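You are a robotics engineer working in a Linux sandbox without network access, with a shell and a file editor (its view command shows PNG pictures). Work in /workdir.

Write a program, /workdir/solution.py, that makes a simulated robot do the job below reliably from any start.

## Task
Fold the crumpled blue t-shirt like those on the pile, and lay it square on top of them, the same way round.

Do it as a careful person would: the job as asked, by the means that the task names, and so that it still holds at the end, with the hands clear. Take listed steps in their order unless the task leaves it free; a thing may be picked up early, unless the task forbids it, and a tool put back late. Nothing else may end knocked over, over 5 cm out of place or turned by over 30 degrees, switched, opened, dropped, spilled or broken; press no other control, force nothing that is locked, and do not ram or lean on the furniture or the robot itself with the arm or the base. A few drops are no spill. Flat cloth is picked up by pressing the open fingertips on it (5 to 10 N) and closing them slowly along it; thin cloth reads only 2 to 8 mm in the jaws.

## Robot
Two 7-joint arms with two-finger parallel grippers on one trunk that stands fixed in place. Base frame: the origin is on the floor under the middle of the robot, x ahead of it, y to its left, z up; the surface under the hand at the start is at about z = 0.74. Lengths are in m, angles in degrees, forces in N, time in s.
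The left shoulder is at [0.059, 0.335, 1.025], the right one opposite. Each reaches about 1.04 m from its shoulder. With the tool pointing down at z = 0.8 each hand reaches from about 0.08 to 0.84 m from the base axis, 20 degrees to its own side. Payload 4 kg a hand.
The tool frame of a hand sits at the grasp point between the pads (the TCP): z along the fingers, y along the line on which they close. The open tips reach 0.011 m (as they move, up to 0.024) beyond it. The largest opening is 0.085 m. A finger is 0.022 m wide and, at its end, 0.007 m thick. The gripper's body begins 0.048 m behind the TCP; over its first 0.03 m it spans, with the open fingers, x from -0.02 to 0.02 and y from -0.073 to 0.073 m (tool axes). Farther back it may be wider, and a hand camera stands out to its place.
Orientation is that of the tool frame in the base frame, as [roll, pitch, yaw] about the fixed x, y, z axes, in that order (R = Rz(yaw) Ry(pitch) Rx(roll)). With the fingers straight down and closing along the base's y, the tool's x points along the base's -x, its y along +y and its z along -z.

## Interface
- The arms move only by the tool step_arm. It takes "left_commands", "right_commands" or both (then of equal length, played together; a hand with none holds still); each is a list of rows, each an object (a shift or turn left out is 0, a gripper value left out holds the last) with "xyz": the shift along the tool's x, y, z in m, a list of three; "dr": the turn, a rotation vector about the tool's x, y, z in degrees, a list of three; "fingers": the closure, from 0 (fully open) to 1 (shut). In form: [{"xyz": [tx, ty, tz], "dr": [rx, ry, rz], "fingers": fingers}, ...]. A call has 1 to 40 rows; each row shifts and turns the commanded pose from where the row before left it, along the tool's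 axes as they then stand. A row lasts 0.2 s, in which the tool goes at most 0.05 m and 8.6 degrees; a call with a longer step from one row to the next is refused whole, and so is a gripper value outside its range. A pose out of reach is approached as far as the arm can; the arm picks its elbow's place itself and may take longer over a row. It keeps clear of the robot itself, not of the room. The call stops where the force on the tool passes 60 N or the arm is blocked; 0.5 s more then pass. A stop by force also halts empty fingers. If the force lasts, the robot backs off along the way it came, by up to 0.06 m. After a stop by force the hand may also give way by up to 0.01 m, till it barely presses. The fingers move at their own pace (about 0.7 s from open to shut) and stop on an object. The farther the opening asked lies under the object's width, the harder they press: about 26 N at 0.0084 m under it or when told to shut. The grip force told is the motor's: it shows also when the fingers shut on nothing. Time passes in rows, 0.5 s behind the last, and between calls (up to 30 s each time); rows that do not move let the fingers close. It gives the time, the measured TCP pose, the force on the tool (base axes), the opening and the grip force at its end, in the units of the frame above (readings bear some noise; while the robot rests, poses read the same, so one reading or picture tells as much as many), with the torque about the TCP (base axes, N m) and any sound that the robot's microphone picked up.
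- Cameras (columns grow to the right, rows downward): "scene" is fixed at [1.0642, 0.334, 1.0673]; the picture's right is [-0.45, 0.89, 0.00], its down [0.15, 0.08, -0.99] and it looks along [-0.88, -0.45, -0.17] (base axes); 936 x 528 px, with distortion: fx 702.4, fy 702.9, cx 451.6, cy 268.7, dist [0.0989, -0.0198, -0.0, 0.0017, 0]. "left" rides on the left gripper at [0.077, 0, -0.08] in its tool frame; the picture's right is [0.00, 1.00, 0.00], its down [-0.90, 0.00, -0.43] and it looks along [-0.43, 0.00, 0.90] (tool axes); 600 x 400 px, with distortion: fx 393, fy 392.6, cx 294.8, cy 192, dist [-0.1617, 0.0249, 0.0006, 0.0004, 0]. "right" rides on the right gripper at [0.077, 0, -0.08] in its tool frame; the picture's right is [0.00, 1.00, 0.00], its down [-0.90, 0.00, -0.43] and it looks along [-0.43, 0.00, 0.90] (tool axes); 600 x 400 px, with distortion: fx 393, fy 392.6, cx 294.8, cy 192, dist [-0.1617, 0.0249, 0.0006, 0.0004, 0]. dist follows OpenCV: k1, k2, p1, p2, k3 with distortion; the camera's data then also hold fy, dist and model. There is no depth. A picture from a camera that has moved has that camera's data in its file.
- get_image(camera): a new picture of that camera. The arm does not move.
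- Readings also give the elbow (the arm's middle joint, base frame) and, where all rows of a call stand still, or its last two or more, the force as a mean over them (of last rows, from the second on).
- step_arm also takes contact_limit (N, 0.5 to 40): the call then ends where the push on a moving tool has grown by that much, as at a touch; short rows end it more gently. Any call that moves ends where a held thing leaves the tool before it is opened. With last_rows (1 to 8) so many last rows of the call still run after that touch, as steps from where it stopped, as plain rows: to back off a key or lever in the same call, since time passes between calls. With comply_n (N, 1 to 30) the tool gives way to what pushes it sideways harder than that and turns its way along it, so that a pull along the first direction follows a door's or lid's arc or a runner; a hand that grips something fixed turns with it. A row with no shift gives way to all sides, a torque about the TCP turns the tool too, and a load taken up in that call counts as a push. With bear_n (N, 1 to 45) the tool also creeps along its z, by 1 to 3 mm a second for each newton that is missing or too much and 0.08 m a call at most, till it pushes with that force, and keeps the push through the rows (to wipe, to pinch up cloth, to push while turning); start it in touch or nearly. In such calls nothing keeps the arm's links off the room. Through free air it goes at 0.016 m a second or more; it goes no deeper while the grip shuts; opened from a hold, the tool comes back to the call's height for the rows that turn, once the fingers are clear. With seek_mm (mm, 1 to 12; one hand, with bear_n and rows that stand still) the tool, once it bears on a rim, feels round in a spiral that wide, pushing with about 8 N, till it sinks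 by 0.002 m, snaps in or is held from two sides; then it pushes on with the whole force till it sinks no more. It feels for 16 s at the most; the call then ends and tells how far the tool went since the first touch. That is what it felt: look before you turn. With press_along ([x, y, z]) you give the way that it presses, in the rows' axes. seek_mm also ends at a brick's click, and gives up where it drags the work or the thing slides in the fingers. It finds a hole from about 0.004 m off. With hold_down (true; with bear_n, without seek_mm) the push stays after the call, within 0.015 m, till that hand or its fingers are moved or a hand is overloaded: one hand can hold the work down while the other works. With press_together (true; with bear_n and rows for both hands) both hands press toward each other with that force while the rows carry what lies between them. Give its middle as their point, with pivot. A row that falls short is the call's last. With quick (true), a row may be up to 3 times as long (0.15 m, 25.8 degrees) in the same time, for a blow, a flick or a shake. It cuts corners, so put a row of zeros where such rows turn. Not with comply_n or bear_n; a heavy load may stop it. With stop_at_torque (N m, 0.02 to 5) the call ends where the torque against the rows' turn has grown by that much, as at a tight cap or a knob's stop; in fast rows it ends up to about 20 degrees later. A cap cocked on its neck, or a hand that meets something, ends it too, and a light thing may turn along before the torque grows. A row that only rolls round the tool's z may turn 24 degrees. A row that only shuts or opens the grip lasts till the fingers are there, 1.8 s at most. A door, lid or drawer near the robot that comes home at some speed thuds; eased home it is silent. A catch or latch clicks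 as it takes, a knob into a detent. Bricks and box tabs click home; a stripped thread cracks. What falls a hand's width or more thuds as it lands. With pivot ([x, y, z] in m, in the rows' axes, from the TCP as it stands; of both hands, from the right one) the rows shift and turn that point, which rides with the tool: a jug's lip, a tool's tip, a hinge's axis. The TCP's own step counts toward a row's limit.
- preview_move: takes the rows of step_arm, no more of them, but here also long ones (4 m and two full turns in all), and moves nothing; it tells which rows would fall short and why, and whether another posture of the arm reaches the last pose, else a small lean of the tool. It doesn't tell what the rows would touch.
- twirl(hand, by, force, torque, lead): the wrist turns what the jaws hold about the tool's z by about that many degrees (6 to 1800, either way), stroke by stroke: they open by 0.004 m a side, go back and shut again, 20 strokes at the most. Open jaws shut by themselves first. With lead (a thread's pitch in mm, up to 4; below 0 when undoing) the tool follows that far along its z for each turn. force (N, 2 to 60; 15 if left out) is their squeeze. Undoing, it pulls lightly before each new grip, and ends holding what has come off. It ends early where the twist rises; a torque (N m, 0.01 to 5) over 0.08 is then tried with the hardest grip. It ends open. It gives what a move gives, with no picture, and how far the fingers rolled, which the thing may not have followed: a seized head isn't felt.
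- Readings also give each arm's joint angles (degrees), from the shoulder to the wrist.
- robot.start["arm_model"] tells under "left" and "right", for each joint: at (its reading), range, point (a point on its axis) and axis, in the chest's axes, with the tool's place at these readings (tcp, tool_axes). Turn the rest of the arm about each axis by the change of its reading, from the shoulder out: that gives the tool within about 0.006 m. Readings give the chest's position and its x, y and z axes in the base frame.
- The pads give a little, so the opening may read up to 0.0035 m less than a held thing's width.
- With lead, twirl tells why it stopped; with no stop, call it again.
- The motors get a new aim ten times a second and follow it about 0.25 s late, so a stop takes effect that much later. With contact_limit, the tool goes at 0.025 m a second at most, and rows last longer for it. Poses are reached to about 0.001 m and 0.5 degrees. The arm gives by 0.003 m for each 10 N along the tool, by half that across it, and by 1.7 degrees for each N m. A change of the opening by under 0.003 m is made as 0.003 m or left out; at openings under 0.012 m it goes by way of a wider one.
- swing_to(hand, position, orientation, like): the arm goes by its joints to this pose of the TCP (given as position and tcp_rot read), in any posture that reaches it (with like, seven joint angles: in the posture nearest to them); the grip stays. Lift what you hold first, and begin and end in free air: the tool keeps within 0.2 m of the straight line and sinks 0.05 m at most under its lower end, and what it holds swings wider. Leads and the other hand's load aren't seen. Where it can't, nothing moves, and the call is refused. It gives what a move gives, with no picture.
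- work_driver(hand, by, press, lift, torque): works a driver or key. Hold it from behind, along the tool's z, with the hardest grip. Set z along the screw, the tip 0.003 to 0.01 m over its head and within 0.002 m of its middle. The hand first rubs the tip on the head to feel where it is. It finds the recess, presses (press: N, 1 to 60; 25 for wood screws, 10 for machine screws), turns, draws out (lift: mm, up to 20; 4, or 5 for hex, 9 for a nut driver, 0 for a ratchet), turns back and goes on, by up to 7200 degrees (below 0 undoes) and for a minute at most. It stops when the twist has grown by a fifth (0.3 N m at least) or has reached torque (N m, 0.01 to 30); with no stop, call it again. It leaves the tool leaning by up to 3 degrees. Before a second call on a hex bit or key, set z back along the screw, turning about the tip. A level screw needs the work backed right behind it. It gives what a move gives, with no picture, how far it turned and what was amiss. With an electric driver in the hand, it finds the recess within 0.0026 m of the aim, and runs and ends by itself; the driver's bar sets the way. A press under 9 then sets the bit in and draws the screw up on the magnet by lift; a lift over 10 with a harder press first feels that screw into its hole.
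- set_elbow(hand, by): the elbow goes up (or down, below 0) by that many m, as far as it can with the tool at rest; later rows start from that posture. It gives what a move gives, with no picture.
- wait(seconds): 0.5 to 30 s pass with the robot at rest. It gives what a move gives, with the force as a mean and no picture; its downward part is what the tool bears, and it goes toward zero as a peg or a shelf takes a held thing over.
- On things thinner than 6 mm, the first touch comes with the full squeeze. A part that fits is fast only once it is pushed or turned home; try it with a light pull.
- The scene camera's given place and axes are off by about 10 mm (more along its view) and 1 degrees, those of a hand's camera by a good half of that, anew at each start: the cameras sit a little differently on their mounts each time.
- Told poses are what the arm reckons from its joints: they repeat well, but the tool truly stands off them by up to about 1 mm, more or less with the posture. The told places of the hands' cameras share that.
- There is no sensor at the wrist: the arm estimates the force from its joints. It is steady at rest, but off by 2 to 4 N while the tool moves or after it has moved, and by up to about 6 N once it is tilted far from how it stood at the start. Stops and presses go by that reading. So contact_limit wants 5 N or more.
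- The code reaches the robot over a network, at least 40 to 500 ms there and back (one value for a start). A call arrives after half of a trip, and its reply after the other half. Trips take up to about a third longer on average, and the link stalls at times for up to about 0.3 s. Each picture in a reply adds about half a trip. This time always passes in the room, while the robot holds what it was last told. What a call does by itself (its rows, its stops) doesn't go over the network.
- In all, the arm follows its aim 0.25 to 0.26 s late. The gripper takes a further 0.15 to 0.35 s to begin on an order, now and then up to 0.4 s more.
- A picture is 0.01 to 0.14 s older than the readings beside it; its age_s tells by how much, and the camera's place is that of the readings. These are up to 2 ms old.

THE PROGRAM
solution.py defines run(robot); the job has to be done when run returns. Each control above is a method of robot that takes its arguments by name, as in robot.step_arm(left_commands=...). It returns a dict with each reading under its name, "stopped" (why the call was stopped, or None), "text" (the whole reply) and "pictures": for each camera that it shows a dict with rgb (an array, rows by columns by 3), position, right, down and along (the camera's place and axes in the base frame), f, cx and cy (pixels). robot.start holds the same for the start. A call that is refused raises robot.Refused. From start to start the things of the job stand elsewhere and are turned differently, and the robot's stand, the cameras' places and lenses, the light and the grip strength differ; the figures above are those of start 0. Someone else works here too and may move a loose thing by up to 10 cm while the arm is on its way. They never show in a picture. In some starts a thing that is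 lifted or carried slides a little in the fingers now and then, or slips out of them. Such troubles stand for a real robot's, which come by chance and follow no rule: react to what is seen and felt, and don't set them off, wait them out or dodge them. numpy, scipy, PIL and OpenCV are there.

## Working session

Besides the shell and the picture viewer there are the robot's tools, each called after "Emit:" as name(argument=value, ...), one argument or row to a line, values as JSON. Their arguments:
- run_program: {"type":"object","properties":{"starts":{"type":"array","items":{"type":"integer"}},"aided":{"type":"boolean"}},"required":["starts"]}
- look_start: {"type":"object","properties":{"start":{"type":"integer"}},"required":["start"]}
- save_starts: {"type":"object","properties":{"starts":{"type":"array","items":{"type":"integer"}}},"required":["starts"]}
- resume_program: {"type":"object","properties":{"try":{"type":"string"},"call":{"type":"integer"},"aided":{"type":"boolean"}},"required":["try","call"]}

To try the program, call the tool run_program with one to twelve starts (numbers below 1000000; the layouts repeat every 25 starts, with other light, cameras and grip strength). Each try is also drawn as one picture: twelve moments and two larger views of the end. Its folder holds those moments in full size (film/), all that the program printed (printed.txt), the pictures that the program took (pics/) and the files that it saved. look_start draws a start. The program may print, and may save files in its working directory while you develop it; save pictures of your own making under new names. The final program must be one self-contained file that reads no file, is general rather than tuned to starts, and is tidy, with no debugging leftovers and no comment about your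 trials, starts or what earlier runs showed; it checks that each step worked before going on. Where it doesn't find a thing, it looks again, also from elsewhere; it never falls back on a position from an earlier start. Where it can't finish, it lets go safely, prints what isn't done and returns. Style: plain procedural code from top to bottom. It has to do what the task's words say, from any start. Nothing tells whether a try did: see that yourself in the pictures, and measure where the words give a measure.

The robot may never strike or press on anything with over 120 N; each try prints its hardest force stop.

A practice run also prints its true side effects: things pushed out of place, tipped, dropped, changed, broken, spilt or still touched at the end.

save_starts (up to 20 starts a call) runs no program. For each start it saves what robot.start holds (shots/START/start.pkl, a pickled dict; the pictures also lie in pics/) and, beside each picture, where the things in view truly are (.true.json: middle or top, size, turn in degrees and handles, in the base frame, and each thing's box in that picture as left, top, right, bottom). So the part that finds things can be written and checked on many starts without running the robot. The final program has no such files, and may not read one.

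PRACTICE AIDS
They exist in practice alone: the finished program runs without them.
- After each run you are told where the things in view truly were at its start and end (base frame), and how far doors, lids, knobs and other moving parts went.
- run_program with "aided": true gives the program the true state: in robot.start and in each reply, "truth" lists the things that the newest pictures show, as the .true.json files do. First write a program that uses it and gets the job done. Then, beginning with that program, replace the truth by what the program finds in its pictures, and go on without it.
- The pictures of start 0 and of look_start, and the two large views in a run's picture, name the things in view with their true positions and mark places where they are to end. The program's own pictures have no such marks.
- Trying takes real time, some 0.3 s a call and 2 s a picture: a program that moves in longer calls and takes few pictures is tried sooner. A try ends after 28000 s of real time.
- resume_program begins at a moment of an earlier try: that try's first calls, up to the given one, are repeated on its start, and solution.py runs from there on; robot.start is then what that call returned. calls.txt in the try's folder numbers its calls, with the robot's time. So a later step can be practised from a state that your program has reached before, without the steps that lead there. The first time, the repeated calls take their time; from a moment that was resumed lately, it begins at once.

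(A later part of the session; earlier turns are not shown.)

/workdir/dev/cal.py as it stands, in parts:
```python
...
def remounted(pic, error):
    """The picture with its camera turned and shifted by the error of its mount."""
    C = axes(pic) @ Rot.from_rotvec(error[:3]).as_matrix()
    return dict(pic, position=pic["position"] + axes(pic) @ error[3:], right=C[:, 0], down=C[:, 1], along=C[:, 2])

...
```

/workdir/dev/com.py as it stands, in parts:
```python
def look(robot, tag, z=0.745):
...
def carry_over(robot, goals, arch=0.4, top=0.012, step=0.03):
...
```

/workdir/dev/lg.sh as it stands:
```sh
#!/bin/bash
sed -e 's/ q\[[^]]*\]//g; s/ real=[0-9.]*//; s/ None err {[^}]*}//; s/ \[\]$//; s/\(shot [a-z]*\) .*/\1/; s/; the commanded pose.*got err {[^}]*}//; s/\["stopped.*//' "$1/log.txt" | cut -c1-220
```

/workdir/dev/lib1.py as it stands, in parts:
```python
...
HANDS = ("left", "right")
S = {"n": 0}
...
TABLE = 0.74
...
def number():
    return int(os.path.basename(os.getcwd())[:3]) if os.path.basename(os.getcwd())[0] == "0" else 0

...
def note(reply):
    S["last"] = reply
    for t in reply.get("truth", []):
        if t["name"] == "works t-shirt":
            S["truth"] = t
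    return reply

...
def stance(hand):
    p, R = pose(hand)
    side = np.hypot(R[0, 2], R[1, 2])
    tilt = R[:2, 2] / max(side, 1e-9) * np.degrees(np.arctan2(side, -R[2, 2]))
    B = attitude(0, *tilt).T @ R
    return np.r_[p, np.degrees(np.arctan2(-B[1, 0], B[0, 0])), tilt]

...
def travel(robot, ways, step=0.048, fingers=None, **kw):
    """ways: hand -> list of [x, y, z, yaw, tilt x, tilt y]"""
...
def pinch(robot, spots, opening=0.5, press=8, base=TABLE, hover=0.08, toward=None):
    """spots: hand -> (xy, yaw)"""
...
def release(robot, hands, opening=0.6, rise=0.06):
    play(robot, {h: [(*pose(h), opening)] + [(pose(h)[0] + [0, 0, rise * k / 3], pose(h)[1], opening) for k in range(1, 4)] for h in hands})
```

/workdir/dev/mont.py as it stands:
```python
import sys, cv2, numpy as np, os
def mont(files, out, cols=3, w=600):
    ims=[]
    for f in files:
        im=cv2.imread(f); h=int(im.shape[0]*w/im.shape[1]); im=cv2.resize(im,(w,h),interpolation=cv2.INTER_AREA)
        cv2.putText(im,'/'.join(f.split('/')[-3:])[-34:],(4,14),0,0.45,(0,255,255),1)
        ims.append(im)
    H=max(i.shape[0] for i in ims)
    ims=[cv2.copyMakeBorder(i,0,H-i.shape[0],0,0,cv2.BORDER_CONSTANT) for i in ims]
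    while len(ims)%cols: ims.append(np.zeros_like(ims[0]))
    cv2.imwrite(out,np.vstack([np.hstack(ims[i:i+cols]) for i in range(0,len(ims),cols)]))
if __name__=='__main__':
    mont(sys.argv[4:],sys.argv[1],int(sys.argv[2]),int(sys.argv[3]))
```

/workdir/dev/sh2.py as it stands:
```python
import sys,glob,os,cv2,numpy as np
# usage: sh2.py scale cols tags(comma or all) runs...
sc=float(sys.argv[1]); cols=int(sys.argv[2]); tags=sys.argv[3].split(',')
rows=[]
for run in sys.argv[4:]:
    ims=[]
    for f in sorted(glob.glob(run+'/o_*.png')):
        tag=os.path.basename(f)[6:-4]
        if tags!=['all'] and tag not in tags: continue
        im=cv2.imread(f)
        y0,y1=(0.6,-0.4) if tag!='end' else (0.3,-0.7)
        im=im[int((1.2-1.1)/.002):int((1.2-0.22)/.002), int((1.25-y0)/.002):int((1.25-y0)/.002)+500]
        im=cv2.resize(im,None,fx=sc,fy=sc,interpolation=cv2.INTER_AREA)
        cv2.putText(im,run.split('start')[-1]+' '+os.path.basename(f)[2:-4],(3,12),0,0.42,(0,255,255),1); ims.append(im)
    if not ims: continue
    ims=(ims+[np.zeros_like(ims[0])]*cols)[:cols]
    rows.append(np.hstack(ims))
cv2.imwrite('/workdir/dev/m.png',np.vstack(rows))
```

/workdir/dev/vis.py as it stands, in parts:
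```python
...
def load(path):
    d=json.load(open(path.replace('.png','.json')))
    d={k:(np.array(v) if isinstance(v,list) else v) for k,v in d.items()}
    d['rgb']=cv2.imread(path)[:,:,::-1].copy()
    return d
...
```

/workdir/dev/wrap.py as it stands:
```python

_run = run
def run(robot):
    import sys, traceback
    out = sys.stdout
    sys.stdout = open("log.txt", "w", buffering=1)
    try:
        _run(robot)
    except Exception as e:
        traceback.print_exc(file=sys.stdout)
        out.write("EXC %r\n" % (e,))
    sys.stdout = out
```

View /workdir/dev/m.png

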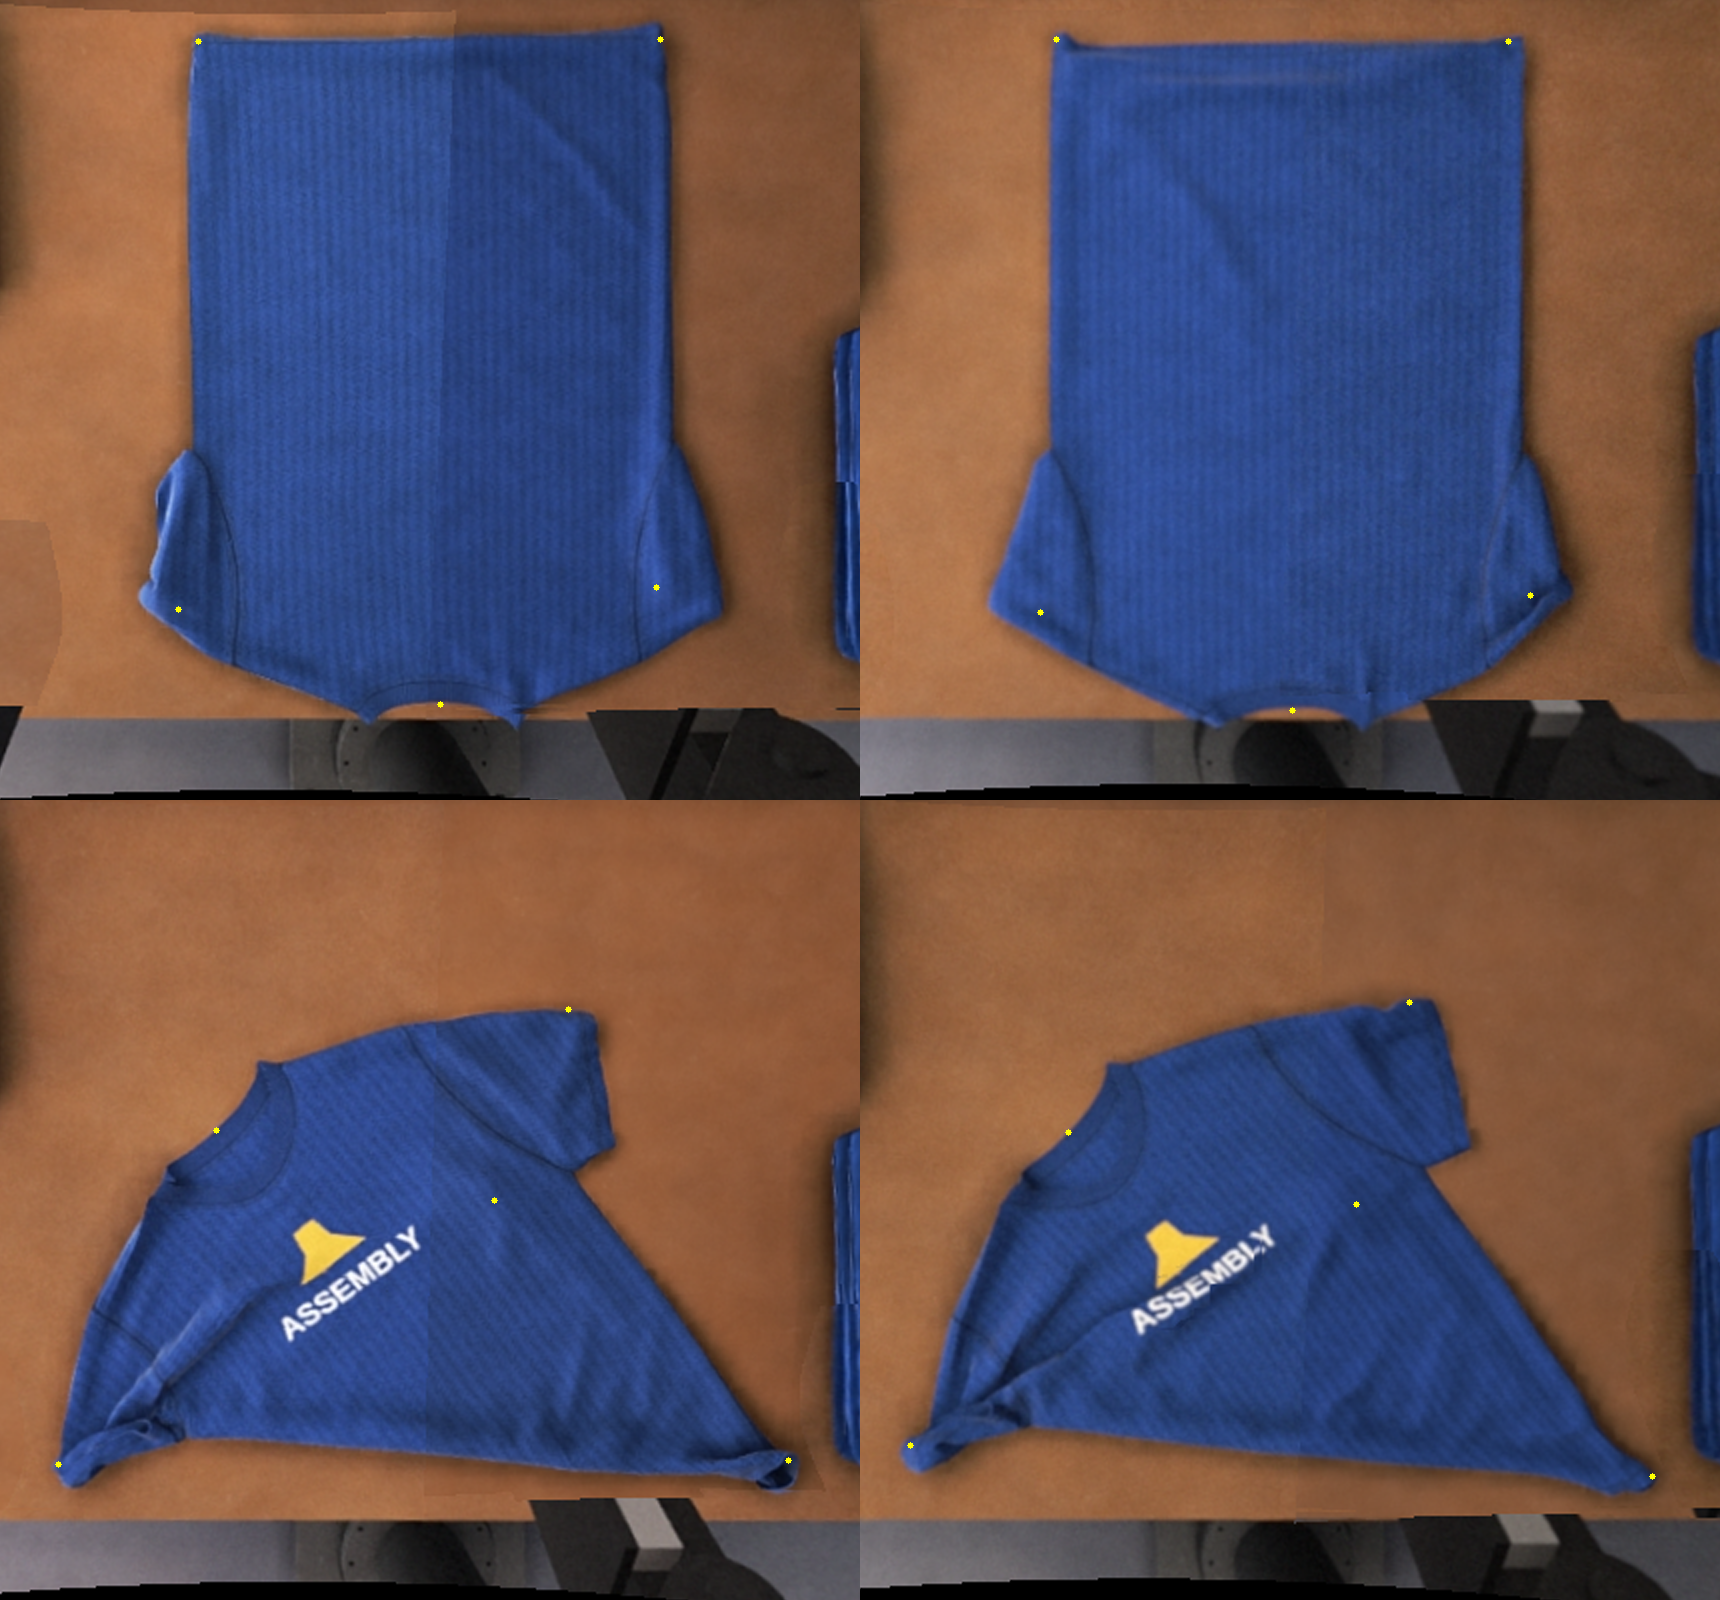

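```bash
cd /workdir && cat dev/e6.py; cat dev/mock.py; dev/lg.sh runs/012_start75 | head -50; python3 dev/sh2.py 0.8 4 flat,sleeves,strip,half runs/012_start75
```

```text
UP = np.array([0, 0, 1.0, 0, 0, 0])

def carry_over(robot, goals, arch=0.4, top=0.012, step=0.03):
    ways = {}
    for h, q in goals.items():
        st = stance(h); tip = st[:2] + 0.022 * pose(h)[1][:2, 2]
        d = np.r_[q - tip, 0, 0, 0, 0]; n = np.linalg.norm(d)
        ways[h] = [st + d * k + UP * (arch * n * np.sin(np.pi * k) ** 0.9 + k * top) for k in (0.1, 0.3, 0.5, 0.7, 0.9, 0.9999)]
    travel(robot, ways, step=step)

def run(robot):
    note(robot.start)
    v = (number() + 1) % 3
    pile = S["pile"] = [0.539, -0.44]
    xf = S["xf"] = pile[0] - 0.24
    yc = S["yc"] = pile[1] + 0.54
    out = look(robot, "flat")
    c = S["c"]; neck = np.array(S["truth"]["neck"][:2]); hem = c[:2, :2].mean(0)
    t = (hem - neck) / np.linalg.norm(hem - neck); s = np.array([-t[1], t[0]])
    o = neck - t * 0.018
    def at(a, b): return o + t * a + s * b
    T, Sd = (out - o) @ t, (out - o) @ s
    Th = (hem - o) @ t
    print("body", T.min(), Th, Sd.min(), Sd.max())
    half = 0.142
    op = 0.5
    if v != 1:
        pinch(robot, {"left": (at(Th - 0.025, 0.212), 0), "right": (at(Th - 0.025, -0.212), 0)}, opening=op, toward=at(0.3, 0))
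        for h, sg in (("left", 1), ("right", -1)):
            carry_over(robot, {h: at(Th - 0.025, sg * (2 * half - 0.212))})
            release(robot, [h])
            travel(robot, {h: [[*at(0.3, sg * 0.3), 0.9, 0]]})
        for h, sg in (("left", 1), ("right", -1)):
            w = (sg * Sd)[np.abs(T - 0.17) < 0.01].max() - 0.02
            pinch(robot, {h: (at(0.17, sg * w), [0, 0, -sg * 90][v])}, opening=op, toward=at(0.3, 0))
            carry_over(robot, {h: at(0.17, sg * (2 * half - w))}, top=0.02)
            release(robot, [h])
            travel(robot, {h: [[*at(0.2, sg * 0.3), 0.9, 0]]})
    else:
        for h, sg in (("left", 1), ("right", -1)):
            w = (sg * Sd)[np.abs(T - 0.15) < 0.01].max() - 0.02
            pinch(robot, {h: (at(0.15, sg * w), 0)}, opening=op, toward=at(0.3, 0))
            carry_over(robot, {h: at(0.15, sg * (2 * half - w))}, top=0.02)
            release(robot, [h])
            travel(robot, {h: [[*at(0.2, sg * 0.3), 0.9, 0]]})
        out = look(robot, "sleeves")
        T, Sd = (out - o) @ t, (out - o) @ s
        for h, sg in (("left", 1), ("right", -1)):
            p = inside(S["c"][np.argmax(sg * S["c"][:2, 1])], 0.03)
            pinch(robot, {h: (p, 0)}, opening=op, toward=at(0.3, 0))
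            carry_over(robot, {h: at(Th - 0.02, sg * (2 * half - 0.212))})
            release(robot, [h])
            travel(robot, {h: [[*at(0.4, sg * 0.3), 0.9, 0]]})
    out = look(robot, "strip")
    T, Sd = (out - o) @ t, (out - o) @ s
    e = {sg: (sg * Sd)[np.abs(T - Th + 0.04) < 0.015].max() for sg in (1, -1)}
    print("strip", e, T.max(), [[int(1000 * (sg * Sd)[np.abs(T - a) < 0.01].max()) for a in np.arange(0.08, 0.62, 0.06)] for sg in (1, -1)])
    L = 0.37
    pinch(robot, {h: (at(Th - 0.03, sg * (e[sg] - 0.02)), 0) for h, sg in (("left", 1), ("right", -1))}, opening=op, toward=at(0.3, 0))
    carry_over(robot, {h: at(2 * L - Th + 0.03, sg * (e[sg] - 0.02)) for h, sg in (("left", 1), ("right", -1))}, arch=0.4, top=0.025)
    release(robot, HANDS)
    out = look(robot, "half", 0.755)
    T, Sd = (out - o) @ t, (out - o) @ s
    Tf = np.percentile(T[(np.abs(Sd) < 0.11) & (T > 0.25)], 50)
    e = {sg: (sg * Sd)[np.abs(T - Tf + 0.04) < 0.015].max() for sg in (1, -1)}
    print("half", Tf, e)
    if v == 1:
        pinch(robot, {h: (at(Tf - 0.015, sg * (e[sg] - 0.025)), -sg * 90) for h, sg in (("left", 1), ("right", -1))}, opening=0.4, press=10, toward=at(0.2, 0))
    else:
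        pinch(robot, {h: (at(Tf - 0.022, sg * (e[sg] - 0.015)), 0) for h, sg in (("left", 1), ("right", -1))}, opening=0.4, press=10, toward=at(0.2, 0))
    st = {h: stance(h) for h in HANDS}
    sep = st["left"][1] - st["right"][1]
    def both(pts):
        return {h: [[x, y + sg * sep / 2, z, st[h][3]] for x, y, z in pts] for h, sg in (("left", 1), ("right", -1))}
    y0 = (st["left"][1] + st["right"][1]) / 2; x0 = st["left"][0]
    far = pile[0] + 0.186
    travel(robot, both([(x0 - 0.03, y0, 0.86), (x0 - 0.2, y0, 1.08), (x0 - 0.2, y0, 1.22)]), step=0.04)
    shot(robot, "scene")
    travel(robot, both([(far, pile[1], 1.22)]), step=0.03)
    robot.wait(seconds=1.0)
    shot(robot, "scene")
    travel(robot, both([(far, pile[1], 0.80 + 0.37), (far - 0.06, pile[1], 0.80 + 0.32), (far - 0.2, pile[1], 0.80 + 0.18), (far - 0.32, pile[1], 0.80 + 0.07), (far - 0.36, pile[1], 0.80 + 0.035)]), step=0.025)
    release(robot, HANDS)
    S["yc"] = pile[1] + 0.3
    look(robot, "end", 0.81)
"""Kinematic stand-in for the robot: catches plain coding errors and poses out of reach."""
import sys, os, pickle, json, runpy, numpy as np
from scipy.spatial.transform import Rotation as Rot
sys.path.insert(0,'/workdir/dev')
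from kin import Arm
class Refused(Exception): pass
class Mock:
    Refused=Refused
    def __init__(s,i):
        s.start=pickle.load(open(f'/workdir/shots/{i%25}/start.pkl','rb'))
        th={}
        for c in ['scene','left','right']:
            for t in json.load(open(f'/workdir/shots/{i%25}/pics/000_{c}.true.json'))['things']: th[(t['name'],tuple(t['centre']))]=t
        s.start['truth']=list(th.values())
        s.arm={h:Arm(s.start,h) for h in('left','right')}; s.q={h:s.arm[h].at.copy() for h in s.arm}; s.t=0.; s.w={h:0.085 for h in s.arm}
    def reply(s,txt=''):
        r={'t':s.t,'stopped':None,'text':txt,'pictures':{},'truth':s.start['truth']}
        for h in s.arm:
            p,R,_,P=s.arm[h].fk(s.q[h])
            r.update({h+'_position':np.round(p,4).tolist(),h+'_tcp_rot':Rot.from_matrix(R).as_euler('xyz',degrees=True).tolist(),h+'_force':[0,0,0],h+'_gripper_width':s.w[h],h+'_joint angles':s.q[h].tolist(),h+'_elbow':P[3].tolist()})
        return r
    def step_arm(s,left_commands=None,right_commands=None,**kw):
        txt=''; k=3 if kw.get('quick') else 1
        if left_commands and right_commands: assert len(left_commands)==len(right_commands)
        for h,rows in(('left',left_commands),('right',right_commands)):
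            if not rows: continue
            assert len(rows)<=40
            p,R,_,_=s.arm[h].fk(s.q[h]); n=len(rows)
            for i,row in enumerate(rows):
                d=np.array(row.get('xyz',[0,0,0])); v=np.array(row.get('dr',[0,0,0]),float)
                if not(np.linalg.norm(d)<=0.05*k and np.linalg.norm(v)<=8.6*k): raise Refused(f'{h} row {i} {d} {v}')
                p=p+R@d; R=R@Rot.from_rotvec(v,degrees=True).as_matrix()
                q=s.q[h].copy(); q[2]*=0.7
                s.q[h],e,f=s.arm[h].ik(q,p,R)
                if e>0.003 or f>1: txt+=f'{h} SHORT row {i} {e:.3f} {f:.0f} {np.round(s.q[h])}\n'; break
                if 'fingers' in row: assert 0<=row['fingers']<=1; s.w[h]=max(0.0035,0.085*(1-row['fingers']))
        s.t+=0.2*n+0.7
        return s.reply(txt)
    def swing_to(s,hand,position,orientation,like=None):
        s.q[hand],e,f=s.arm[hand].ik(like,np.array(position),Rot.from_euler('xyz',orientation,degrees=True).as_matrix()); s.t+=5
        return s.reply('' if e<0.003 else 'SHORT')
    def wait(s,seconds): s.t+=seconds; return s.reply()
    def set_elbow(s,hand,by): return s.reply()
    def get_image(s,camera): return {'pictures':s.start['pictures'],'truth':s.start['truth']}
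if __name__=='__main__':
    for a in sys.argv[1:]:
        d=f'/tmp/mock/x_start{a}'; os.makedirs(d,exist_ok=True); os.chdir(d)
        m=Mock(int(a)); runpy.run_path('/workdir/solution.py')['run'](m)
        print(a,'t=%.0f'%m.t); os.system("grep -n 'SHORT\\|Error' log.txt | sed 's/play.*\\[.\\(left\\|right\\) SHORT/\\1 SHORT/' | cut -c1-200")
#1 play 1 t=99.5 dt=1.5 l p[0.5377, 0.2501, 1.3603] F[-2.2, 1.8, 0.9] w0.0853 r p[0.5388, -0.0499, 1.3603] F[-1.2, -1.1, 2.0] w0.0853
#2 shot left
#3 shot right
body 0.001592001746232739 0.6810912456065152 -0.28896777218757663 0.2891517589327017
#4 play 13 t=103.3 dt=3.8 l p[0.4453, 0.3624, 0.772] F[-1.8, -1.6, 1.3] w0.0424
#5 play 7 t=106.7 dt=3.4 l p[0.4475, 0.3612, 0.7686] F[0.6, -4.0, 9.2] w0.0064
#6 play 12 t=109.7 dt=3.0 l p[0.447, 0.1118, 0.7833] F[-0.9, -0.3, 0.2] w0.0052
#7 play 4 t=111.6 dt=1.9 l p[0.4467, 0.1119, 0.8437] F[-1.3, 0.2, -1.2] w0.0344
#8 play 7 t=113.6 dt=2.0 l p[0.4938, 0.3943, 0.9001] F[-1.8, -1.7, 0.3] w0.0344
#9 play 13 t=117.0 dt=3.4 r p[0.4535, -0.1767, 0.7708] F[-1.9, -0.4, -0.6] w0.0424
#10 play 7 t=119.6 dt=2.6 r p[0.4557, -0.1743, 0.7677] F[0.5, 3.1, 7.5] w0.0036
#11 play 12 t=122.6 dt=3.0 r p[0.4482, 0.074, 0.7826] F[-0.1, 0.4, -0.1] w0.0032
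#12 play 4 t=124.5 dt=1.9 r p[0.4485, 0.0738, 0.8422] F[-0.5, 0.0, -1.7] w0.0344
#13 play 7 t=126.6 dt=2.1 r p[0.5029, -0.2067, 0.9003] F[-1.3, 1.0, -0.6] w0.0344
#14 play 11 t=129.6 dt=3.0 l p[0.5386, 0.2509, 1.3593] F[-3.4, 1.0, -1.1] w0.0853 r p[0.5389, -0.0492, 1.36] F[-1.7, -0.2, 1.9] w0.0853
#15 shot left
#16 shot right
#17 play 15 t=134.4 dt=4.8 l p[0.9181, 0.3108, 0.7726] F[-3.1, 0.6, -1.1] w0.0420
#18 play 7 t=141.1 dt=6.7 l p[0.9211, 0.3067, 0.7683] F[-2.5, -3.1, 7.9] w0.0036
#19 play 7 t=143.1 dt=2.0 l p[0.9458, 0.1777, 0.7718] F[-2.0, 1.2, 5.3] w0.0036
#20 play 4 t=145.2 dt=2.1 l p[0.9455, 0.179, 0.8293] F[-1.7, 2.0, -0.7] w0.0336
#21 play 8 t=148.2 dt=3.0 l p[0.6962, 0.3977, 0.9026] F[-1.1, -1.2, 0.7] w0.0336
#22 play 15 t=151.8 dt=3.6 r p[0.9208, -0.1105, 0.7757] F[-1.1, 0.8, 3.2] w0.0424
#23 play 7 t=155.3 dt=3.5 r p[0.9208, -0.1059, 0.7665] F[-5.2, 2.7, 9.2] w0.0036
#24 play 7 t=157.3 dt=2.0 r p[0.9482, 0.0207, 0.7715] F[-2.9, -2.1, 2.5] w0.0036
#25 play 4 t=159.4 dt=2.1 r p[0.9481, 0.0198, 0.8293] F[-1.9, -1.9, 1.8] w0.0344
#26 play 8 t=161.7 dt=2.3 r p[0.7048, -0.204, 0.899] F[0.7, 0.9, -0.2] w0.0344
#27 play 11 t=165.2 dt=3.5 l p[0.5407, 0.2506, 1.3597] F[-2.1, 0.0, 0.0] w0.0853 r p[0.5403, -0.0505, 1.361] F[-1.1, -1.0, 1.7] w0.0853
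#28 shot left
#29 shot right
strip {1: np.float64(0.13691026778216897), -1: np.float64(0.1475814989994169)} 0.6997281980348291 [[126, 127, 126, 128, 132, 133, 134, 135, 136, 137], [140, 141, 142, 145, 146, 149, 148, 147, 148, 147]]
#30 play 16 t=169.5 dt=4.3 l p[0.9373, 0.2221, 0.777] F[-2.2, 1.3, 1.7] w0.0428 r p[0.9375, -0.0306, 0.7748] F[0.1, -1.3, 2.9] w0.0428
#31 play 7 t=173.3 dt=3.8 l p[0.9363, 0.2187, 0.7698] F[-1.9, -1.3, 8.4] w0.0043 r p[0.9376, -0.0278, 0.7663] F[-4.6, -0.4, 8.0] w0.0032
#32 play 25 t=179.1 dt=5.8 l p[0.3714, 0.2129, 0.795] F[-0.5, -4.0, 0.4] w0.0043 r p[0.3737, -0.0409, 0.7897] F[-1.2, 2.7, 2.2] w0.0032
#33 play 4 t=181.6 dt=2.5 l p[0.3712, 0.2139, 0.855] F[-0.7, -0.2, 0.1] w0.0344 r p[0.3748, -0.0425, 0.8494] F[-2.0, 0.2, 1.6] w0.0344
#34 play 12 t=184.8 dt=3.2 l p[0.5385, 0.2496, 1.3601] F[-2.9, 0.7, -1.5] w0.0853 r p[0.537, -0.0499, 1.3606] F[-1.8, -0.8, 1.2] w0.0853
#35 shot left
#36 shot right
half 0.32143938535330735 {1: np.float64(0.13488339740964478), -1: np.float64(0.15720913326890676)}
#37 play 14 t=188.9 dt=4.1 l p[0.604, 0.2066, 0.7711] F[-2.0, 0.9, 1.1] w0.0517 r p[0.6082, -0.036, 0.7704] F[0.0, 1.4, 0.3] w0.0512
#38 play 7 t=191.7 dt=2.8 l p[0.6074, 0.2052, 0.7717] F[0.4, -2.3, 8.9] w0.0036 r p[0.6066, -0.0331, 0.7714] F[-5.3, -0.3, 10.4] w0.0080
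#39 play 13 t=194.9 dt=3.2 l p[0.4064, 0.2045, 1.2141] F[-0.8, 0.3, -1.0] w0.0036 r p[0.4069, -0.0334, 1.2127] F[-0.6, -0.7, -0.9] w0.0076
#40 shot scene
#41 play 21 t=200.6 dt=5.7 l p[0.7245, -0.322, 1.2197] F[-3.2, 1.9, -1.2] w0.0032 r p[0.7249, -0.5587, 1.2203] F[-1.8, -0.2, 1.6] w0.0071
#42 shot scene
#43 play 22 t=207.3 dt=6.7 l p[0.3684, -0.3225, 0.837] F[3.1, 1.2, 2.3] w0.0036 r p[0.3666, -0.5589, 0.8377] F[1.3, 1.2, 4.3] w0.0071
#44 play 4 t=210.9 dt=3.6 l p[0.3672, -0.322, 0.8938] F[0.0, 0.4, -0.3] w0.0344 r p[0.3661, -0.5599, 0.8946] F[-1.4, -0.2, -0.8] w0.0344
#45 play 14 t=215.1 dt=4.2 l p[0.5376, 0.0097, 1.3594] F[-1.8, 2.3, -0.3] w0.0853 r p[0.5372, -0.2912, 1.3609] F[-2.2, -1.2, 1.3] w0.0853
#46 shot left
#47 shot right
```

View /workdir/dev/m.png

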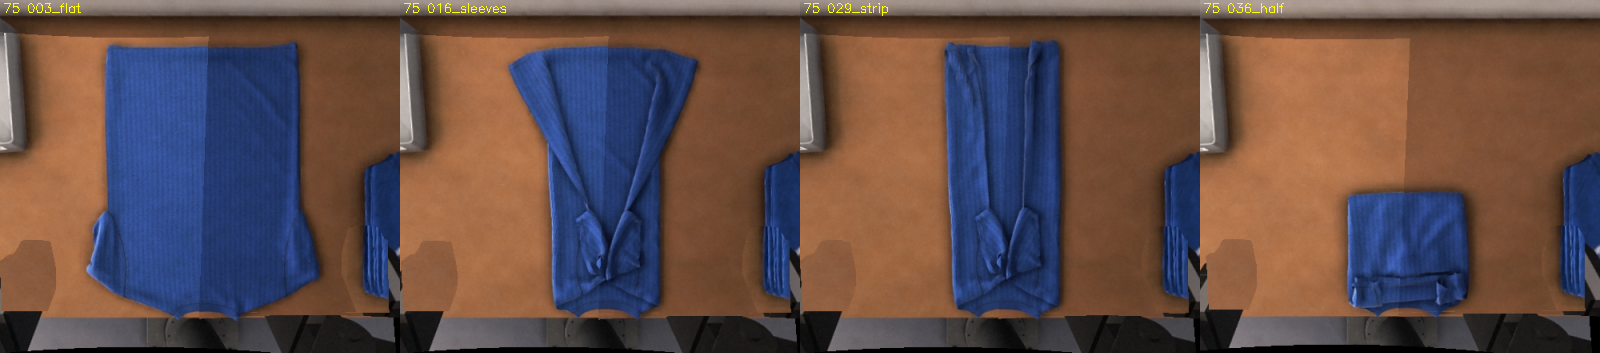

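```bash
cd /workdir && python3 -c "
import pickle;c=pickle.load(open('dev/cal008.pkl','rb'))['runs/008_start75'];print('MOUNT={h:np.array(v) for h,v in %r.items()}'%{h:v.round(5).tolist() for h,v in c.items()})" > dev/mount75.py && cat > dev/e8.py <<'E'
_shot = shot
def shot(robot, cam):
    p = _shot(robot, cam)
    return remounted(p, MOUNT[cam]) if cam in MOUNT else p

def run(robot):
    note(robot.start)
    v = number() - 16
    pile = S["pile"] = [0.539, -0.44]
    xf = S["xf"] = pile[0] - 0.24
    yc = S["yc"] = pile[1] + 0.54
    o = np.array([0.299, 0.091]); t = np.array([1.0, 0.0166]); s = np.array([-t[1], t[0]])
    def at(a, b): return o + t * a + s * b
    SG = (("left", 1), ("right", -1))
    e = {1: 0.137, -1: 0.1475}; Th = 0.681
    tp, tq, ins, op = [(0.53, 0.22, 0.015, 0.35), (0.53, 0.24, 0.03, 0.45)][v]
    pinch(robot, {h: (at(tp, sg * (e[sg] - ins)), 0) for h, sg in SG}, opening=op, press=10, toward=at(0.5, 0))
    carry_over(robot, {h: at(tq, sg * (e[sg] - ins)) for h, sg in SG}, arch=0.35, top=0.03)
    release(robot, HANDS)
    out = look(robot, "half", 0.76)
    T, Sd = (out - o) @ t, (out - o) @ s
    Tf = np.percentile(T[(np.abs(Sd) < 0.11) & (T > 0.25)], 50)
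    e = {sg: (sg * Sd)[np.abs(T - Tf + 0.04) < 0.015].max() for sg in (1, -1)}
    print("half", Tf, e)
    inset, depth, opening, press = 0.03, 0.025, 0.1, 12
    pinch(robot, {h: (at(Tf - depth, sg * (e[sg] - inset)), sg * 90) for h, sg in SG}, opening=opening, press=press, toward=at(0.2, 0), base=TABLE + 0.005)
    st = {h: stance(h) for h in HANDS}
    sep = st["left"][1] - st["right"][1]
    def both(pts):
        return {h: [[x, y + sg * sep / 2, z, st[h][3]] for x, y, z in pts] for h, sg in SG}
    y0 = (st["left"][1] + st["right"][1]) / 2; x0 = st["left"][0]
    far = pile[0] + 0.186
    travel(robot, both([(x0 - 0.03, y0, 0.86), (x0 - 0.25, y0, 1.08), (x0 - 0.25, y0, 1.2), (far, pile[1], 1.21)]), step=0.04)
    shot(robot, "scene")
    travel(robot, both([(far + 0.02, pile[1], 0.80 + 0.39), (far - 0.04, pile[1], 0.80 + 0.34), (far - 0.2, pile[1], 0.80 + 0.18), (far - 0.32, pile[1], 0.80 + 0.07), (far - 0.35, pile[1], 0.80 + 0.045)]), step=0.025)
    release(robot, HANDS)
    S["yc"] = pile[1] + 0.15
    look(robot, "end", 0.815)
    shot(robot, "scene")
E
cat dev/lib1.py dev/com.py dev/cal.py dev/mount75.py dev/e8.py dev/wrap.py > solution.py; python3 -c "import ast;ast.parse(open('solution.py').read())"
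```

```text
(no output)
```

Emit:
resume_program(
  try="012_start75",
  call=52,
  aided=true,
)

```text
start 75: the program ran to its end; ended at 213 s after 17 calls; force stops 0; side effects: none; picture: runs/016_start75/film.png
truly, at the start (base frame, m): works t-shirt middle [0.534, -0.022, 0.771], its own corners (two of the hem, then the upper outer ends) [[0.459, -0.029, 0.742], [0.496, -0.126, 0.741], [0.623, -0.007, 0.741], [0.364, -0.054, 0.741]], the middle of its top edge [0.544, 0.011, 0.742], 16% lying open; folded works t-shirt middle [0.539, -0.44, 0.789], turned -90.0 degrees; folded works t-shirt middle [0.55, -0.432, 0.769], turned -89.0 degrees
truly, at the end (base frame, m): works t-shirt middle [0.563, -0.357, 0.8], its own corners (two of the hem, then the upper outer ends) [[0.352, -0.362, 0.835], [0.33, -0.549, 0.794], [0.567, -0.303, 0.808], [0.609, -0.259, 0.756]], the middle of its top edge [0.542, -0.203, 0.742], 33% lying open
```

Emit:
resume_program(
  try="012_start75",
  call=52,
  aided=true,
)

```text
start 75: the program ran to its end; ended at 214 s after 17 calls; force stops 0; side effects: none; picture: runs/017_start75/film.png
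truly, at the start (base frame, m): works t-shirt middle [0.534, -0.022, 0.771], its own corners (two of the hem, then the upper outer ends) [[0.459, -0.029, 0.742], [0.496, -0.126, 0.741], [0.623, -0.007, 0.741], [0.364, -0.054, 0.741]], the middle of its top edge [0.544, 0.011, 0.742], 16% lying open; folded works t-shirt middle [0.539, -0.44, 0.789], turned -90.0 degrees; folded works t-shirt middle [0.55, -0.432, 0.769], turned -89.0 degrees
truly, at the end (base frame, m): works t-shirt middle [0.559, -0.356, 0.801], its own corners (two of the hem, then the upper outer ends) [[0.337, -0.347, 0.743], [0.315, -0.548, 0.782], [0.55, -0.296, 0.804], [0.596, -0.251, 0.757]], the middle of its top edge [0.53, -0.197, 0.742], 34% lying open
```

```bash
cd /workdir && python3 dev/sh2.py 0.9 2 all runs/016_start75 runs/017_start75 && cp dev/m.png dev/m1.png && python3 dev/mont.py dev/m2.png 2 450 runs/016_start75/pics/*scene.png runs/017_start75/pics/*scene.png && python3 -c "
import cv2,numpy as np
a=cv2.imread('dev/m1.png');b=cv2.imread('dev/m2.png');b=cv2.resize(b,None,fx=a.shape[0]/b.shape[0],fy=a.shape[0]/b.shape[0]);cv2.imwrite('dev/m.png',np.hstack([a,b[:a.shape[0]]]))"; for r in 016 017; do echo $r; dev/lg.sh runs/${r}_start75; grep "shot" runs/${r}_start75/log.txt | cut -c1-200; done
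```

```text
016
#1 play 14 t=169.5 dt=4.3 l p[0.8233, 0.2247, 0.7744] F[-0.8, 0.4, -1.7] w0.0552 r p[0.8233, -0.0358, 0.7747] F[0.4, 0.1, 0.6] w0.0552
#2 play 7 t=173.9 dt=4.4 l p[0.8234, 0.2169, 0.7702] F[-1.0, -5.4, 10.7] w0.0071 r p[0.8254, -0.0305, 0.769] F[-4.5, 2.1, 9.7] w0.0041
#3 play 14 t=177.5 dt=3.6 l p[0.5097, 0.2218, 0.793] F[-1.7, -3.0, 0.5] w0.0071 r p[0.512, -0.044, 0.7933] F[0.5, 2.9, 0.4] w0.0041
#4 play 4 t=180.2 dt=2.7 l p[0.5104, 0.223, 0.8503] F[-0.7, -0.1, 0.0] w0.0340 r p[0.513, -0.0449, 0.8502] F[-0.3, -0.9, 1.0] w0.0340
#5 play 11 t=183.0 dt=2.8 l p[0.5383, 0.2513, 1.3599] F[-0.6, 0.7, -1.4] w0.0848 r p[0.5402, -0.0503, 1.3603] F[-1.5, -0.7, 1.2] w0.0853
#6 shot left
#7 shot right
half 0.36282999999999993 {1: np.float64(0.1499038), -1: np.float64(0.14019580000000004)}
#8 play 14 t=187.2 dt=4.2 l p[0.6374, 0.2143, 0.7767] F[-3.8, -0.5, -0.5] w0.0771 r p[0.6385, -0.0154, 0.7755] F[0.7, -0.1, -1.2] w0.0771
#9 play 7 t=193.9 dt=6.7 l p[0.6404, 0.2144, 0.7721] F[-1.9, 0.5, 11.7] w0.0084 r p[0.6392, -0.0135, 0.7729] F[-4.3, 0.3, 12.2] w0.0069
#10 play 30 t=200.5 dt=6.6 l p[0.7285, -0.328, 1.1989] F[-4.7, 1.4, 1.0] w0.0071 r p[0.7253, -0.5537, 1.204] F[-2.3, 1.5, 1.4] w0.0060
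#11 shot scene
#12 play 22 t=205.6 dt=5.1 l p[0.3777, -0.3254, 0.8436] F[0.7, -1.6, 1.2] w0.0069 r p[0.3743, -0.5555, 0.8458] F[0.1, 1.5, 1.4] w0.0064
#13 play 4 t=208.3 dt=2.7 l p[0.3762, -0.3258, 0.904] F[-2.9, -0.4, 0.4] w0.0340 r p[0.3746, -0.5553, 0.9055] F[0.1, 0.1, 0.6] w0.0344
#14 play 15 t=212.7 dt=4.4 l p[0.5408, -0.1401, 1.3582] F[-1.3, 2.7, -1.0] w0.0853 r p[0.5394, -0.4388, 1.359] F[-1.3, -1.4, 2.0] w0.0853
#15 shot left
#16 shot right
#17 shot scene
#6 shot left [[0.657, 0.181, 0.762], [0.658, -0.003, 0.767], [0.439, 0.033, 0.749], [0.421, 0.107, 0.757]] [0.323, 0.089, 0.742] 0.28 0.794 [[0.668, -0.039, 0.763], [0.664, 0.231, 0.754], [0.333, 0.21
#7 shot right [[0.657, 0.181, 0.762], [0.658, -0.003, 0.767], [0.439, 0.033, 0.749], [0.421, 0.107, 0.757]] [0.323, 0.089, 0.742] 0.28 0.794 [[0.668, -0.039, 0.763], [0.664, 0.231, 0.754], [0.333, 0.2
#11 shot scene [[0.738, -0.344, 1.22], [0.733, -0.545, 1.194], [0.564, -0.305, 0.809], [0.61, -0.258, 0.766]] [0.542, -0.203, 0.742] 0.24 1.227 [[0.767, -0.558, 1.178], [0.643, -0.131, 0.756], [0.457,
#15 shot left [[0.352, -0.362, 0.835], [0.33, -0.549, 0.794], [0.567, -0.303, 0.808], [0.609, -0.259, 0.756]] [0.542, -0.203, 0.742] 0.33 0.849 [[0.735, -0.255, 0.783], [0.645, -0.132, 0.756], [0.343,
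#16 shot right [[0.352, -0.362, 0.835], [0.33, -0.549, 0.794], [0.567, -0.303, 0.808], [0.609, -0.259, 0.756]] [0.542, -0.203, 0.742] 0.33 0.849 [[0.735, -0.255, 0.783], [0.645, -0.132, 0.756], [0.343
#17 shot scene [[0.352, -0.362, 0.835], [0.33, -0.549, 0.794], [0.567, -0.303, 0.808], [0.609, -0.259, 0.756]] [0.542, -0.203, 0.742] 0.33 0.849 [[0.735, -0.255, 0.783], [0.645, -0.132, 0.756], [0.343
017
#1 play 14 t=169.6 dt=4.4 l p[0.8237, 0.2088, 0.7742] F[-0.6, 0.8, -1.8] w0.0472 r p[0.8227, -0.021, 0.773] F[1.0, -0.6, 0.5] w0.0472
#2 play 7 t=176.3 dt=6.7 l p[0.8239, 0.2059, 0.771] F[-0.3, -2.0, 10.4] w0.0080 r p[0.8244, -0.0169, 0.769] F[-2.2, 1.4, 9.3] w0.0041
#3 play 13 t=180.3 dt=4.0 l p[0.5306, 0.2062, 0.7957] F[0.3, -1.8, -1.5] w0.0069 r p[0.5327, -0.0285, 0.7924] F[-0.7, -0.1, 2.0] w0.0036
#4 play 4 t=182.3 dt=2.0 l p[0.5305, 0.2063, 0.8552] F[-2.1, -0.9, -1.5] w0.0340 r p[0.5327, -0.0286, 0.8534] F[-0.8, 0.3, 0.5] w0.0336
#5 play 11 t=185.2 dt=2.9 l p[0.5387, 0.2501, 1.3604] F[-2.6, 0.8, -1.1] w0.0853 r p[0.5391, -0.0495, 1.3596] F[-2.2, -1.8, 3.0] w0.0848
#6 shot left
#7 shot right
half 0.3880623999999999 {1: np.float64(0.1395054), -1: np.float64(0.14059420000000003)}
#8 play 14 t=189.3 dt=4.1 l p[0.6604, 0.2071, 0.7756] F[0.0, -1.3, 0.2] w0.0764 r p[0.6651, -0.014, 0.7756] F[0.8, -0.3, 0.5] w0.0771
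#9 play 7 t=193.5 dt=4.2 l p[0.6608, 0.2051, 0.7702] F[-5.1, -0.4, 12.0] w0.0060 r p[0.6644, -0.0114, 0.7692] F[-4.3, -0.5, 12.4] w0.0076
#10 play 29 t=200.7 dt=7.2 l p[0.7256, -0.3319, 1.1998] F[-2.2, 3.2, -2.7] w0.0056 r p[0.7272, -0.5472, 1.2035] F[-2.8, -0.7, 1.6] w0.0060
#11 shot scene
#12 play 22 t=206.5 dt=5.8 l p[0.3757, -0.3331, 0.8452] F[-0.6, 0.3, -0.5] w0.0056 r p[0.3741, -0.5507, 0.8458] F[-0.1, 0.8, -0.1] w0.0052
#13 play 4 t=209.2 dt=2.7 l p[0.3749, -0.3341, 0.905] F[-1.8, -0.5, -1.1] w0.0344 r p[0.3733, -0.5503, 0.9056] F[0.1, 0.6, -1.5] w0.0344
#14 play 15 t=212.8 dt=3.6 l p[0.5416, -0.1402, 1.3599] F[-2.5, 2.1, -2.6] w0.0848 r p[0.5408, -0.439, 1.3598] F[-1.7, -0.8, 1.5] w0.0848
#15 shot left
#16 shot right
#17 shot scene
#6 shot left [[0.671, 0.179, 0.762], [0.672, 0.001, 0.761], [0.439, 0.034, 0.749], [0.421, 0.107, 0.757]] [0.323, 0.089, 0.742] 0.3 0.797 [[0.681, -0.045, 0.743], [0.674, 0.231, 0.742], [0.333, 0.213,
#7 shot right [[0.671, 0.179, 0.762], [0.672, 0.001, 0.761], [0.439, 0.034, 0.749], [0.421, 0.107, 0.757]] [0.323, 0.089, 0.742] 0.3 0.797 [[0.681, -0.045, 0.743], [0.674, 0.231, 0.742], [0.333, 0.213
#11 shot scene [[0.729, -0.336, 1.223], [0.733, -0.542, 1.195], [0.551, -0.298, 0.804], [0.598, -0.25, 0.768]] [0.53, -0.197, 0.742] 0.26 1.232 [[0.794, -0.495, 1.155], [0.632, -0.128, 0.759], [0.443,
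#15 shot left [[0.337, -0.347, 0.743], [0.315, -0.548, 0.782], [0.55, -0.296, 0.804], [0.596, -0.251, 0.757]] [0.53, -0.197, 0.742] 0.34 0.854 [[0.724, -0.27, 0.798], [0.632, -0.127, 0.759], [0.316, -
#16 shot right [[0.337, -0.347, 0.743], [0.315, -0.548, 0.782], [0.55, -0.296, 0.804], [0.596, -0.251, 0.757]] [0.53, -0.197, 0.742] 0.34 0.854 [[0.724, -0.27, 0.798], [0.632, -0.127, 0.759], [0.316, 
#17 shot scene [[0.337, -0.347, 0.743], [0.315, -0.548, 0.782], [0.55, -0.296, 0.804], [0.596, -0.251, 0.757]] [0.53, -0.197, 0.742] 0.34 0.854 [[0.724, -0.27, 0.798], [0.632, -0.127, 0.759], [0.316, 
```

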